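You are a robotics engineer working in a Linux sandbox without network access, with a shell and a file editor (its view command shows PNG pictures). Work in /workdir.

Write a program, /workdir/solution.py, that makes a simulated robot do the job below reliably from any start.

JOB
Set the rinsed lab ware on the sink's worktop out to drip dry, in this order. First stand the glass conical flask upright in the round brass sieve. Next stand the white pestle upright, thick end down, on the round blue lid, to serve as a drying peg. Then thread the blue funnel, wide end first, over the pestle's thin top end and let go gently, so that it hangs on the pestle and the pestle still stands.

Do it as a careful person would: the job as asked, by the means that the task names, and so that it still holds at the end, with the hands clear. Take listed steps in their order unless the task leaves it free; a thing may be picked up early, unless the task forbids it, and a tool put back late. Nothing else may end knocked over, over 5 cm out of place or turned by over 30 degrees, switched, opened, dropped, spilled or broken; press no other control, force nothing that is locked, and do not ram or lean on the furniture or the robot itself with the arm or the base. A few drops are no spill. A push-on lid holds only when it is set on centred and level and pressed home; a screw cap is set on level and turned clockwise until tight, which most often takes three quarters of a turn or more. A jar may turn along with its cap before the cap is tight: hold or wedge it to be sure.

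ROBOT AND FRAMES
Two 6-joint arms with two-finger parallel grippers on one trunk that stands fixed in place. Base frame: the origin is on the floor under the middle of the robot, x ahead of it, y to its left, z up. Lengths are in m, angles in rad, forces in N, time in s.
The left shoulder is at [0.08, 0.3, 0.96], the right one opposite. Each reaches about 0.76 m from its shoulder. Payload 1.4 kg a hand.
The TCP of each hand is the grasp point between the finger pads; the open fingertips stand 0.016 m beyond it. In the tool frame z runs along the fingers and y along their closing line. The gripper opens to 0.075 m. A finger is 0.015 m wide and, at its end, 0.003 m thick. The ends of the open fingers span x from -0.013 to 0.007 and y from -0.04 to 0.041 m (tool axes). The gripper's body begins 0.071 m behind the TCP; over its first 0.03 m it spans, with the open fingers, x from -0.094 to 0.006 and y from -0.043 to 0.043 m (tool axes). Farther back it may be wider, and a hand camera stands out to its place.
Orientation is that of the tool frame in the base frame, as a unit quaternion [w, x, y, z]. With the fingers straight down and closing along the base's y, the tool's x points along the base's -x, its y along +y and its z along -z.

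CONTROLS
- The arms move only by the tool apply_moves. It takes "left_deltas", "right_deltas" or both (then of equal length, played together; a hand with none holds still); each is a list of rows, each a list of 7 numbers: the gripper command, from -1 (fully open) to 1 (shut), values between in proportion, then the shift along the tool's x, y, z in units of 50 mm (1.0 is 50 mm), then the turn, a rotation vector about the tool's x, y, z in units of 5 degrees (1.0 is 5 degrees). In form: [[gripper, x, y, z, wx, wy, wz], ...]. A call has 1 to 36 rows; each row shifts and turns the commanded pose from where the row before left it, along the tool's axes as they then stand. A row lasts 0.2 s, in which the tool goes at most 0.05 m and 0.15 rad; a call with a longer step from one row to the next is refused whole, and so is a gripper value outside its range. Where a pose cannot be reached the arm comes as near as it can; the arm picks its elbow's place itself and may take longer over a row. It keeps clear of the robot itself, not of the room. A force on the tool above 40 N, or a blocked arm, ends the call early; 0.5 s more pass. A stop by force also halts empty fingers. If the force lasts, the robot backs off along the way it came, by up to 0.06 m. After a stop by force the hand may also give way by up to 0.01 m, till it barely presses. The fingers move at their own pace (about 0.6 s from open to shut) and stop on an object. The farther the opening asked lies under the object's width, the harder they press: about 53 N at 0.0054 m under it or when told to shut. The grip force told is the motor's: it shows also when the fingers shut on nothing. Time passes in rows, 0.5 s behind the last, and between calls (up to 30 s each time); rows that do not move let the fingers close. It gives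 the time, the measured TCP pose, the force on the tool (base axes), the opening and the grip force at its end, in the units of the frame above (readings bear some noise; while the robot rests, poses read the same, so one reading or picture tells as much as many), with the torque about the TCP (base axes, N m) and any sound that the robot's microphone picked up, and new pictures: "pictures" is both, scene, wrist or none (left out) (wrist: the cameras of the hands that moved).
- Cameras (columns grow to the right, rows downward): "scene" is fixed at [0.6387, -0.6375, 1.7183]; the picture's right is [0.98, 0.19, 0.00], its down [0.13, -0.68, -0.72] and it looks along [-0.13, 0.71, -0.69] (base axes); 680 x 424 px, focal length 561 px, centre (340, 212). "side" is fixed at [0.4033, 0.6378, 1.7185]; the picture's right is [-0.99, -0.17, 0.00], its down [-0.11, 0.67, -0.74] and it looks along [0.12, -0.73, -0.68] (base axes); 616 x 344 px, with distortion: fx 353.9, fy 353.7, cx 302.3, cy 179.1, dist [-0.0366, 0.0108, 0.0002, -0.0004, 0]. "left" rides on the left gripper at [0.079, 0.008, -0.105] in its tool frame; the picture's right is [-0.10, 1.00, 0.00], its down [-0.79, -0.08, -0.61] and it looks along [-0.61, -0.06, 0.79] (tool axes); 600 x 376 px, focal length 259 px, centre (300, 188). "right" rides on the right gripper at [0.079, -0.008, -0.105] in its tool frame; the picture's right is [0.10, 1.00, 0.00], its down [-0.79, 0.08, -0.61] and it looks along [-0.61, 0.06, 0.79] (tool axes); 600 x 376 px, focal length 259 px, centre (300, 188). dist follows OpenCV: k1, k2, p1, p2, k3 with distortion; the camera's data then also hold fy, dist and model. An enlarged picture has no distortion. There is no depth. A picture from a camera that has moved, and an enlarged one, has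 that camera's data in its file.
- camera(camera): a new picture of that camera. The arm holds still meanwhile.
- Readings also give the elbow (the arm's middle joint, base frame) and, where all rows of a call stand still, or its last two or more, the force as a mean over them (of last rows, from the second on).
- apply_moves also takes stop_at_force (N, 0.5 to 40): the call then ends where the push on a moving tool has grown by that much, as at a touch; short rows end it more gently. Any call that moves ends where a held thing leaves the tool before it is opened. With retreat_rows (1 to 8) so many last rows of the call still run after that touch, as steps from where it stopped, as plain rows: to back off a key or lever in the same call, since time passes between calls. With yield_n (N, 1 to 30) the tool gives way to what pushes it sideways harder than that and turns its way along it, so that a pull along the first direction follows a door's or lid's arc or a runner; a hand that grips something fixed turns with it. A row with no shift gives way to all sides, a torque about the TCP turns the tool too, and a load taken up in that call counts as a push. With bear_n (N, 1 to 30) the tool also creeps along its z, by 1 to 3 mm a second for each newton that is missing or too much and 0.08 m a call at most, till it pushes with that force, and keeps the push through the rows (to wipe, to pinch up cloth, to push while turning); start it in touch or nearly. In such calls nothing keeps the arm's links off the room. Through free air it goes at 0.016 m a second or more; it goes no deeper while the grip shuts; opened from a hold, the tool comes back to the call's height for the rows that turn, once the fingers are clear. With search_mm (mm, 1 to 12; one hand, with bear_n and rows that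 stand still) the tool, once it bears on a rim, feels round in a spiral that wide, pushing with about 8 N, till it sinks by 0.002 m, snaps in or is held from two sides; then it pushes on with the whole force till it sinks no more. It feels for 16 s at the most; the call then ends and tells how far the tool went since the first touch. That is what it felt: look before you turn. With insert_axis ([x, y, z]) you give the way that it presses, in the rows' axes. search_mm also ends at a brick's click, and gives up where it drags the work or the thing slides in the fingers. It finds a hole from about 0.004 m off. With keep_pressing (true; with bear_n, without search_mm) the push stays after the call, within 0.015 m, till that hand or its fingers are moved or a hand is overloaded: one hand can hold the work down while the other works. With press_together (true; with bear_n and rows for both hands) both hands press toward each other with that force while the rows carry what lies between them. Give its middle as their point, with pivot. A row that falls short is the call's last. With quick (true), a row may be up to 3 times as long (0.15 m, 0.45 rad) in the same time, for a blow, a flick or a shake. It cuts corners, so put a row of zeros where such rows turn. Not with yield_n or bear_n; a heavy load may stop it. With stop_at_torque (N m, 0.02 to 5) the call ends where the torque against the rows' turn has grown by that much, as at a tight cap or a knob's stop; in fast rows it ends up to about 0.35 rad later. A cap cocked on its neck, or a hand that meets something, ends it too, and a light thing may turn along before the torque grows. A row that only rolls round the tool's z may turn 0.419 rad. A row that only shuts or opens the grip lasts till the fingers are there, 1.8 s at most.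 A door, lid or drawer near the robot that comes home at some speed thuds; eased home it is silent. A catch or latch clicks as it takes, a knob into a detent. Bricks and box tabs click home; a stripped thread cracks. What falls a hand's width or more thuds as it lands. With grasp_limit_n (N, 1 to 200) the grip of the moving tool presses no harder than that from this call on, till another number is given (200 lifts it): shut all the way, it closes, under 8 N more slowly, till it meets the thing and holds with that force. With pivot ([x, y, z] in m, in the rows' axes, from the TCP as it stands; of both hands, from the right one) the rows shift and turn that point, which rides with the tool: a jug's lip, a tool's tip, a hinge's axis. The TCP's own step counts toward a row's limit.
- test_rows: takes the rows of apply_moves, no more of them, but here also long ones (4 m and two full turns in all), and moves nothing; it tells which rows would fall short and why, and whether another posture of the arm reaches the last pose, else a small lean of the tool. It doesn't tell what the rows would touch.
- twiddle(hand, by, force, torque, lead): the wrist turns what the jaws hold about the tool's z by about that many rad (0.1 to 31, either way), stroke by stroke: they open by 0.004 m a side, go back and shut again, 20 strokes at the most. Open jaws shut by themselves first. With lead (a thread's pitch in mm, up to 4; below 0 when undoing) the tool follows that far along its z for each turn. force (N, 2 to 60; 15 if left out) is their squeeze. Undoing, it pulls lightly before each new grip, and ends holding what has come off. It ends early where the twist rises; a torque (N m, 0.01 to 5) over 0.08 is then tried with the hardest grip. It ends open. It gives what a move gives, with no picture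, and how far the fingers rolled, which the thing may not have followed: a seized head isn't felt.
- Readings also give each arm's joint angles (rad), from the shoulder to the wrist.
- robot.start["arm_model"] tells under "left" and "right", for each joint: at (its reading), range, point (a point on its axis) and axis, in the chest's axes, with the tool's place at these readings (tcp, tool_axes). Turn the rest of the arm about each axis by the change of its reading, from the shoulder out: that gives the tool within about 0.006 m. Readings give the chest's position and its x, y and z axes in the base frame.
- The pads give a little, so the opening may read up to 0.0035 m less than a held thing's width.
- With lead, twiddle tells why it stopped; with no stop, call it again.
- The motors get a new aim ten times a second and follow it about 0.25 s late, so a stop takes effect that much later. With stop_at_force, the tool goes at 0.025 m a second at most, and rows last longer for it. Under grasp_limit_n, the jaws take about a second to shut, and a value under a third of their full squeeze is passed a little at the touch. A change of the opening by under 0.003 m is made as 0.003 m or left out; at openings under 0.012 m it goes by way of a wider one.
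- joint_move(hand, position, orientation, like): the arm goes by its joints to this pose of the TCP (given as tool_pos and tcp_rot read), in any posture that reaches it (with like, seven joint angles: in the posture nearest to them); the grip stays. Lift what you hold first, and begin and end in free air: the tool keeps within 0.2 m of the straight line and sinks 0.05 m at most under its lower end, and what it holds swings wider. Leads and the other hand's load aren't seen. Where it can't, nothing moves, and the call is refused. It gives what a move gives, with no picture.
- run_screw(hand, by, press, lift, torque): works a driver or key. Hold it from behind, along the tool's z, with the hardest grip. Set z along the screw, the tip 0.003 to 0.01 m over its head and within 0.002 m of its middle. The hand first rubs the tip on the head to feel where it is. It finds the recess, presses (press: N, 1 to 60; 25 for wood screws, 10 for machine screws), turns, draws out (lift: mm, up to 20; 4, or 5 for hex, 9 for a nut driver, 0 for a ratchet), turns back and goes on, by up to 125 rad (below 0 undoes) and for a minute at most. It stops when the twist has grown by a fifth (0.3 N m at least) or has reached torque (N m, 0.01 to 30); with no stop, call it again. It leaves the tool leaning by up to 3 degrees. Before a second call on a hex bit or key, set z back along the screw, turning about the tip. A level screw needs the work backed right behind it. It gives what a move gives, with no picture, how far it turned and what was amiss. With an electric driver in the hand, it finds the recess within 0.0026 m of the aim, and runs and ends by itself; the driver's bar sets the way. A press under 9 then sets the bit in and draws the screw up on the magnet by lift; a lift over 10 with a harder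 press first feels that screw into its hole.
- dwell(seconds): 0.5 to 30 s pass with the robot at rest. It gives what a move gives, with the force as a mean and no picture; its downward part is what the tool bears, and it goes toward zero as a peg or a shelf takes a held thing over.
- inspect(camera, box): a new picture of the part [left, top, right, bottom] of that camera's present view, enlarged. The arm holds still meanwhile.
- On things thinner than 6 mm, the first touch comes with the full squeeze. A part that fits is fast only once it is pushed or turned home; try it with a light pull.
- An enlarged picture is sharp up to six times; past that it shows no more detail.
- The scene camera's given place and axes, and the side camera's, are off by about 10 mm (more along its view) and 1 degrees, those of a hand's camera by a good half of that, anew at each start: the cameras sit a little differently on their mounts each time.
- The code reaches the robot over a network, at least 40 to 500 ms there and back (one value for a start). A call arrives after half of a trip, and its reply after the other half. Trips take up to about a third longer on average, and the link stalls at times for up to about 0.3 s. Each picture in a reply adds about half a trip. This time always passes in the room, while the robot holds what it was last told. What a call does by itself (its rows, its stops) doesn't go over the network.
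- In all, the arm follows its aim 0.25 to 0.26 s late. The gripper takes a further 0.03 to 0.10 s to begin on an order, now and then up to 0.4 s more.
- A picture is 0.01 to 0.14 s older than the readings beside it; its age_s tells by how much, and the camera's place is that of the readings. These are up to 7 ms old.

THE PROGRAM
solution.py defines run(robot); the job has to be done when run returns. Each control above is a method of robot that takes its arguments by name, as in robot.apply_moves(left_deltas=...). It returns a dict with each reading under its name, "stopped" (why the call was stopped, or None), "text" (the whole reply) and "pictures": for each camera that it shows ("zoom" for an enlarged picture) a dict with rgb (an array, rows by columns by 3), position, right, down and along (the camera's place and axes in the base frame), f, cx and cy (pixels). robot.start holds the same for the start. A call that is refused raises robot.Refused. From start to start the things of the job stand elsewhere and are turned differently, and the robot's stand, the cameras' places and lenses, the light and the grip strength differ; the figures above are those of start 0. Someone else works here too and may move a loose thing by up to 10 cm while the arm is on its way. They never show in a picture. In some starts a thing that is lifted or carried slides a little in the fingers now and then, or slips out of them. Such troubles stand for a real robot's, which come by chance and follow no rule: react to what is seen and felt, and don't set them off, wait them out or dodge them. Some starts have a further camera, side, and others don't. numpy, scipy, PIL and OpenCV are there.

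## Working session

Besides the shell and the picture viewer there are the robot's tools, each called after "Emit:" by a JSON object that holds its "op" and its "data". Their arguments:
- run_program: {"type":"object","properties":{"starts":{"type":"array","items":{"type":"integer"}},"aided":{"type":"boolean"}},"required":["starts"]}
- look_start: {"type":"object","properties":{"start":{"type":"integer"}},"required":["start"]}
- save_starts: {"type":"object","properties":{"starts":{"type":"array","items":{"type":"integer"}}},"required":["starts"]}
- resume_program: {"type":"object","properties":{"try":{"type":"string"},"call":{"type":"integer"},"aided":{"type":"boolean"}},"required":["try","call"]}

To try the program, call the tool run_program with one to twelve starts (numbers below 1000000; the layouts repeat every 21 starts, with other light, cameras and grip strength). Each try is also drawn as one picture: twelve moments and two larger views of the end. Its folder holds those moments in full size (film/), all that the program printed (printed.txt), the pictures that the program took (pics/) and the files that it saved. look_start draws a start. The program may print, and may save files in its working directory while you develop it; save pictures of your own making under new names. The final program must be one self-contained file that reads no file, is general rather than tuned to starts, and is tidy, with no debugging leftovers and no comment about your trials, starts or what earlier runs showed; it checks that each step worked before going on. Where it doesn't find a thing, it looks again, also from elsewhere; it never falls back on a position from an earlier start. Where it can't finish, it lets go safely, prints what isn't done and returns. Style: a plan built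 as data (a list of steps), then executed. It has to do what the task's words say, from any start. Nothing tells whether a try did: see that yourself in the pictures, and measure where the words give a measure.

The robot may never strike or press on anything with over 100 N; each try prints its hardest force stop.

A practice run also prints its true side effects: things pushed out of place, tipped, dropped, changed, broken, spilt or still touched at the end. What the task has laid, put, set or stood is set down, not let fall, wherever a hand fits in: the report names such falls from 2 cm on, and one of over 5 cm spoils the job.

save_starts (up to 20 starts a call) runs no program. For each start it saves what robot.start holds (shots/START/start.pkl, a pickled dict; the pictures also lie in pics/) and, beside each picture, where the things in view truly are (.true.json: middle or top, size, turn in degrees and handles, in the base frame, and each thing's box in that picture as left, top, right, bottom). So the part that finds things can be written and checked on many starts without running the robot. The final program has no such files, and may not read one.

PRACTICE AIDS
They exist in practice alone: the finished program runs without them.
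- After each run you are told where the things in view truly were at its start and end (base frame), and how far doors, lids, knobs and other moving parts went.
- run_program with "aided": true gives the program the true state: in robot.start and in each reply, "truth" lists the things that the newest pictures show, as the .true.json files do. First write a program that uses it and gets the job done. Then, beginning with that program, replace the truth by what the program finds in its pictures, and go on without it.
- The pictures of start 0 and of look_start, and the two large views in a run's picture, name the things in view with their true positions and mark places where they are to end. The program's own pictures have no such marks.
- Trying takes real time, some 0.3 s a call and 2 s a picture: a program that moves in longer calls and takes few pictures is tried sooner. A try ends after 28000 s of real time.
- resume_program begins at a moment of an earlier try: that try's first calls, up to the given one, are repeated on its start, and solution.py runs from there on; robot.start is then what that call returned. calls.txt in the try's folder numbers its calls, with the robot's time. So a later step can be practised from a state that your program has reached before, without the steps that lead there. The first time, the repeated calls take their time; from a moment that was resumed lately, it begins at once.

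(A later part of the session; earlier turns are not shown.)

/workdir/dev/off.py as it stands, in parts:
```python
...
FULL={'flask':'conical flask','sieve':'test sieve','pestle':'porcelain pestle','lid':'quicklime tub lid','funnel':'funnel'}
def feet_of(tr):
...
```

```bash
cd /workdir; grep -h " pos " runs/008_start0/out.txt | sed -E 's/ +/ /g; s/pos (\[[^]]*\]) lead (\[[^]]*\]).*rel (\[[^]]*\]).*/\1 \2 \3/' | python -c "
import sys,re,numpy as np
np.set_printoptions(precision=1,suppress=True)
for l in sys.stdin:
    t=l.split()[:2]; v=[np.array(x.split(),float) for x in re.findall(r'\[([^]]*)\]',l)]
    b=np.array([.06,.3 if t[1]=='left' else -.3,0]); d=v[0]-b; a=np.arctan2(d[1],d[0]); R=np.array([[np.cos(a),np.sin(a),0],[-np.sin(a),np.cos(a),0],[0,0,1]])
    print(t[0].ljust(14),'r%.3f z%.4f'%(np.hypot(*d[:2]),v[0][2]),'lead',R@v[1],'rel',R@v[2])
"; python - <<'E'
import json,numpy as np,sys
sys.path.insert(0,'/workdir/dev')
from off import *
P=np.array([[feet_of(pickle.load(open(f'/workdir/shots/{s}/start.pkl','rb'))['truth']).get(k,[np.nan]*3) for k in FULL] for s in range(21)]) if 'truth' in pickle.load(open('/workdir/shots/0/start.pkl','rb')) else None
print(P is None, glob.glob('/workdir/shots/0/*')+glob.glob('/workdir/shots/0/pics/*'))
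E
```

```text
flask:stand    r0.666 z1.0401 lead [-1.   1.6 10.6] rel [  46.3   97.6 -130.1]
flask:near     r0.695 z1.0365 lead [ -6.1  33.9 -25.6] rel [  23.3   16.  -126.5]
flask:at       r0.722 z1.0242 lead [-4.9 17.9 -1.8] rel [  -2.8    1.5 -114.2]
flask:shut     r0.722 z1.0239 lead [-4.9 18.4 -1.5] rel [  -2.7   -2.1 -113.9]
flask:lift     r0.709 z1.0635 lead [3.6 0.6 6.2] rel [  -5.6    2.2 -116.5]
flask:hover    r0.489 z1.0965 lead [ 1.   1.2 22.5] rel [  -6.8    0.3 -115.5]
flask:down6    r0.493 z1.0410 lead [ 5.6  0.5 14.1] rel [  -6.8    1.3 -115. ]
flask:down2    r0.494 z1.0378 lead [ 4.9  0.6 12.3] rel [  -7.     1.3 -113.8]
flask:down-2   r0.491 z1.0322 lead [ 2.4 -0.1  2.5] rel [  -5.5    0.7 -113.2]
flask:down-5   r0.492 z1.0320 lead [ 1.6 -0.1 -0.3] rel [  -5.3    1.  -113. ]
flask:open     r0.492 z1.0320 lead [ 1.7  0.4 -0.3] rel [  -7.4    2.1 -112. ]
flask:back     r0.429 z1.0416 lead [-1.4  1.  -0.6] rel [  55.6    3.2 -121.6]
pestle:stand   r0.603 z1.0283 lead [-0.9 -1.2 -2.7] rel [  58.2    0.2 -118.3]
pestle:near    r0.635 z1.0177 lead [ 0.7 -0.4 -4.1] rel [  26.4    0.1 -107.7]
pestle:at      r0.663 z1.0064 lead [ -0.1  -1.3 -10. ] rel [ -1.7  -0.5 -96.4]
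pestle:shut    r0.663 z1.0062 lead [-0.4 -0.7 -9.8] rel [ -1.4   4.1 -96.2]
pestle:lift    r0.652 z1.0357 lead [ 1.7  0.9 15.6] rel [ -3.6   4.  -98.7]
pestle:hover   r0.537 z1.0346 lead [ 4.8  2.5 10.6] rel [ -2.9  -4.2 -97.6]
pestle:down6   r0.539 z1.0156 lead [3.3 0.5 6.4] rel [ -3.2  -4.2 -97.6]
pestle:down2   r0.538 z1.0118 lead [ 4.5  0.8 13. ] rel [ -2.6  -3.  -97.8]
pestle:down-2  r0.540 z1.0103 lead [-0.4  1.4 -1. ] rel [ -2.4  -2.2 -96.3]
pestle:down-5  r0.540 z1.0106 lead [-0.7  0.2 -4.3] rel [ -2.1  -2.6 -96.6]
pestle:open    r0.540 z1.0095 lead [-0.4  0.7 -3.2] rel [ -2.7  -5.1 -95.5]
pestle:back    r0.482 z1.0317 lead [-3.2  1.1  0. ] rel [  55.2   -4.3 -117.7]
funnel:stand   r0.569 z1.0306 lead [ 2.6 -1.4  0.5] rel [  59.8   -0.8 -120.6]
funnel:near    r0.602 z1.0208 lead [ 1.9 -0.9 -5.1] rel [  26.7   -1.  -110.8]
funnel:at      r0.630 z1.0102 lead [ 1.8 -0.1 -5.3] rel [  -1.1    0.2 -100.2]
funnel:shut    r0.630 z1.0098 lead [ 1.7 -0.1 -4.9] rel [ -1.2   3.4 -99.8]
funnel:lift    r0.620 z1.0337 lead [-1.   0.8 16.7] rel [  -2.1    2.9 -104.7]
funnel:hover   r0.538 z1.1495 lead [-1.9  1.   6.3] rel [  -1.7   -1.5 -102.5]
funnel:down12  r0.539 z1.0763 lead [-1.2  1.5  8.2] rel [  -2.5   -2.4 -103.3]
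funnel:down6   r0.540 z1.0705 lead [-0.3  0.7  8.5] rel [  -1.5   -1.8 -102.5]
funnel:down2   r0.539 z1.0641 lead [-0.8  1.3  6.1] rel [  -1.4   -0.8 -102.1]
funnel:down-2  r0.541 z1.0633 lead [-1.4  0.8 -1.5] rel [  -1.2   -0.4 -100.3]
funnel:open    r0.540 z1.0610 lead [-1.2  1.   0.8] rel [ -3.2   0.1 -99. ]
funnel:back    r0.484 z1.0829 lead [-4.5  0.6  0.3] rel [  53.3    0.8 -120.9]
True ['/workdir/shots/0/start.pkl', '/workdir/shots/0/pics', '/workdir/shots/0/pics/000_scene.png', '/workdir/shots/0/pics/000_left.json', '/workdir/shots/0/pics/000_left.png', '/workdir/shots/0/pics/000_side.true.json', '/workdir/shots/0/pics/000_scene.json', '/workdir/shots/0/pics/000_scene.true.json', '/workdir/shots/0/pics/000_right.true.json', '/workdir/shots/0/pics/000_right.png', '/workdir/shots/0/pics/000_left.true.json', '/workdir/shots/0/pics/000_side.json', '/workdir/shots/0/pics/000_right.json', '/workdir/shots/0/pics/000_side.png']
```

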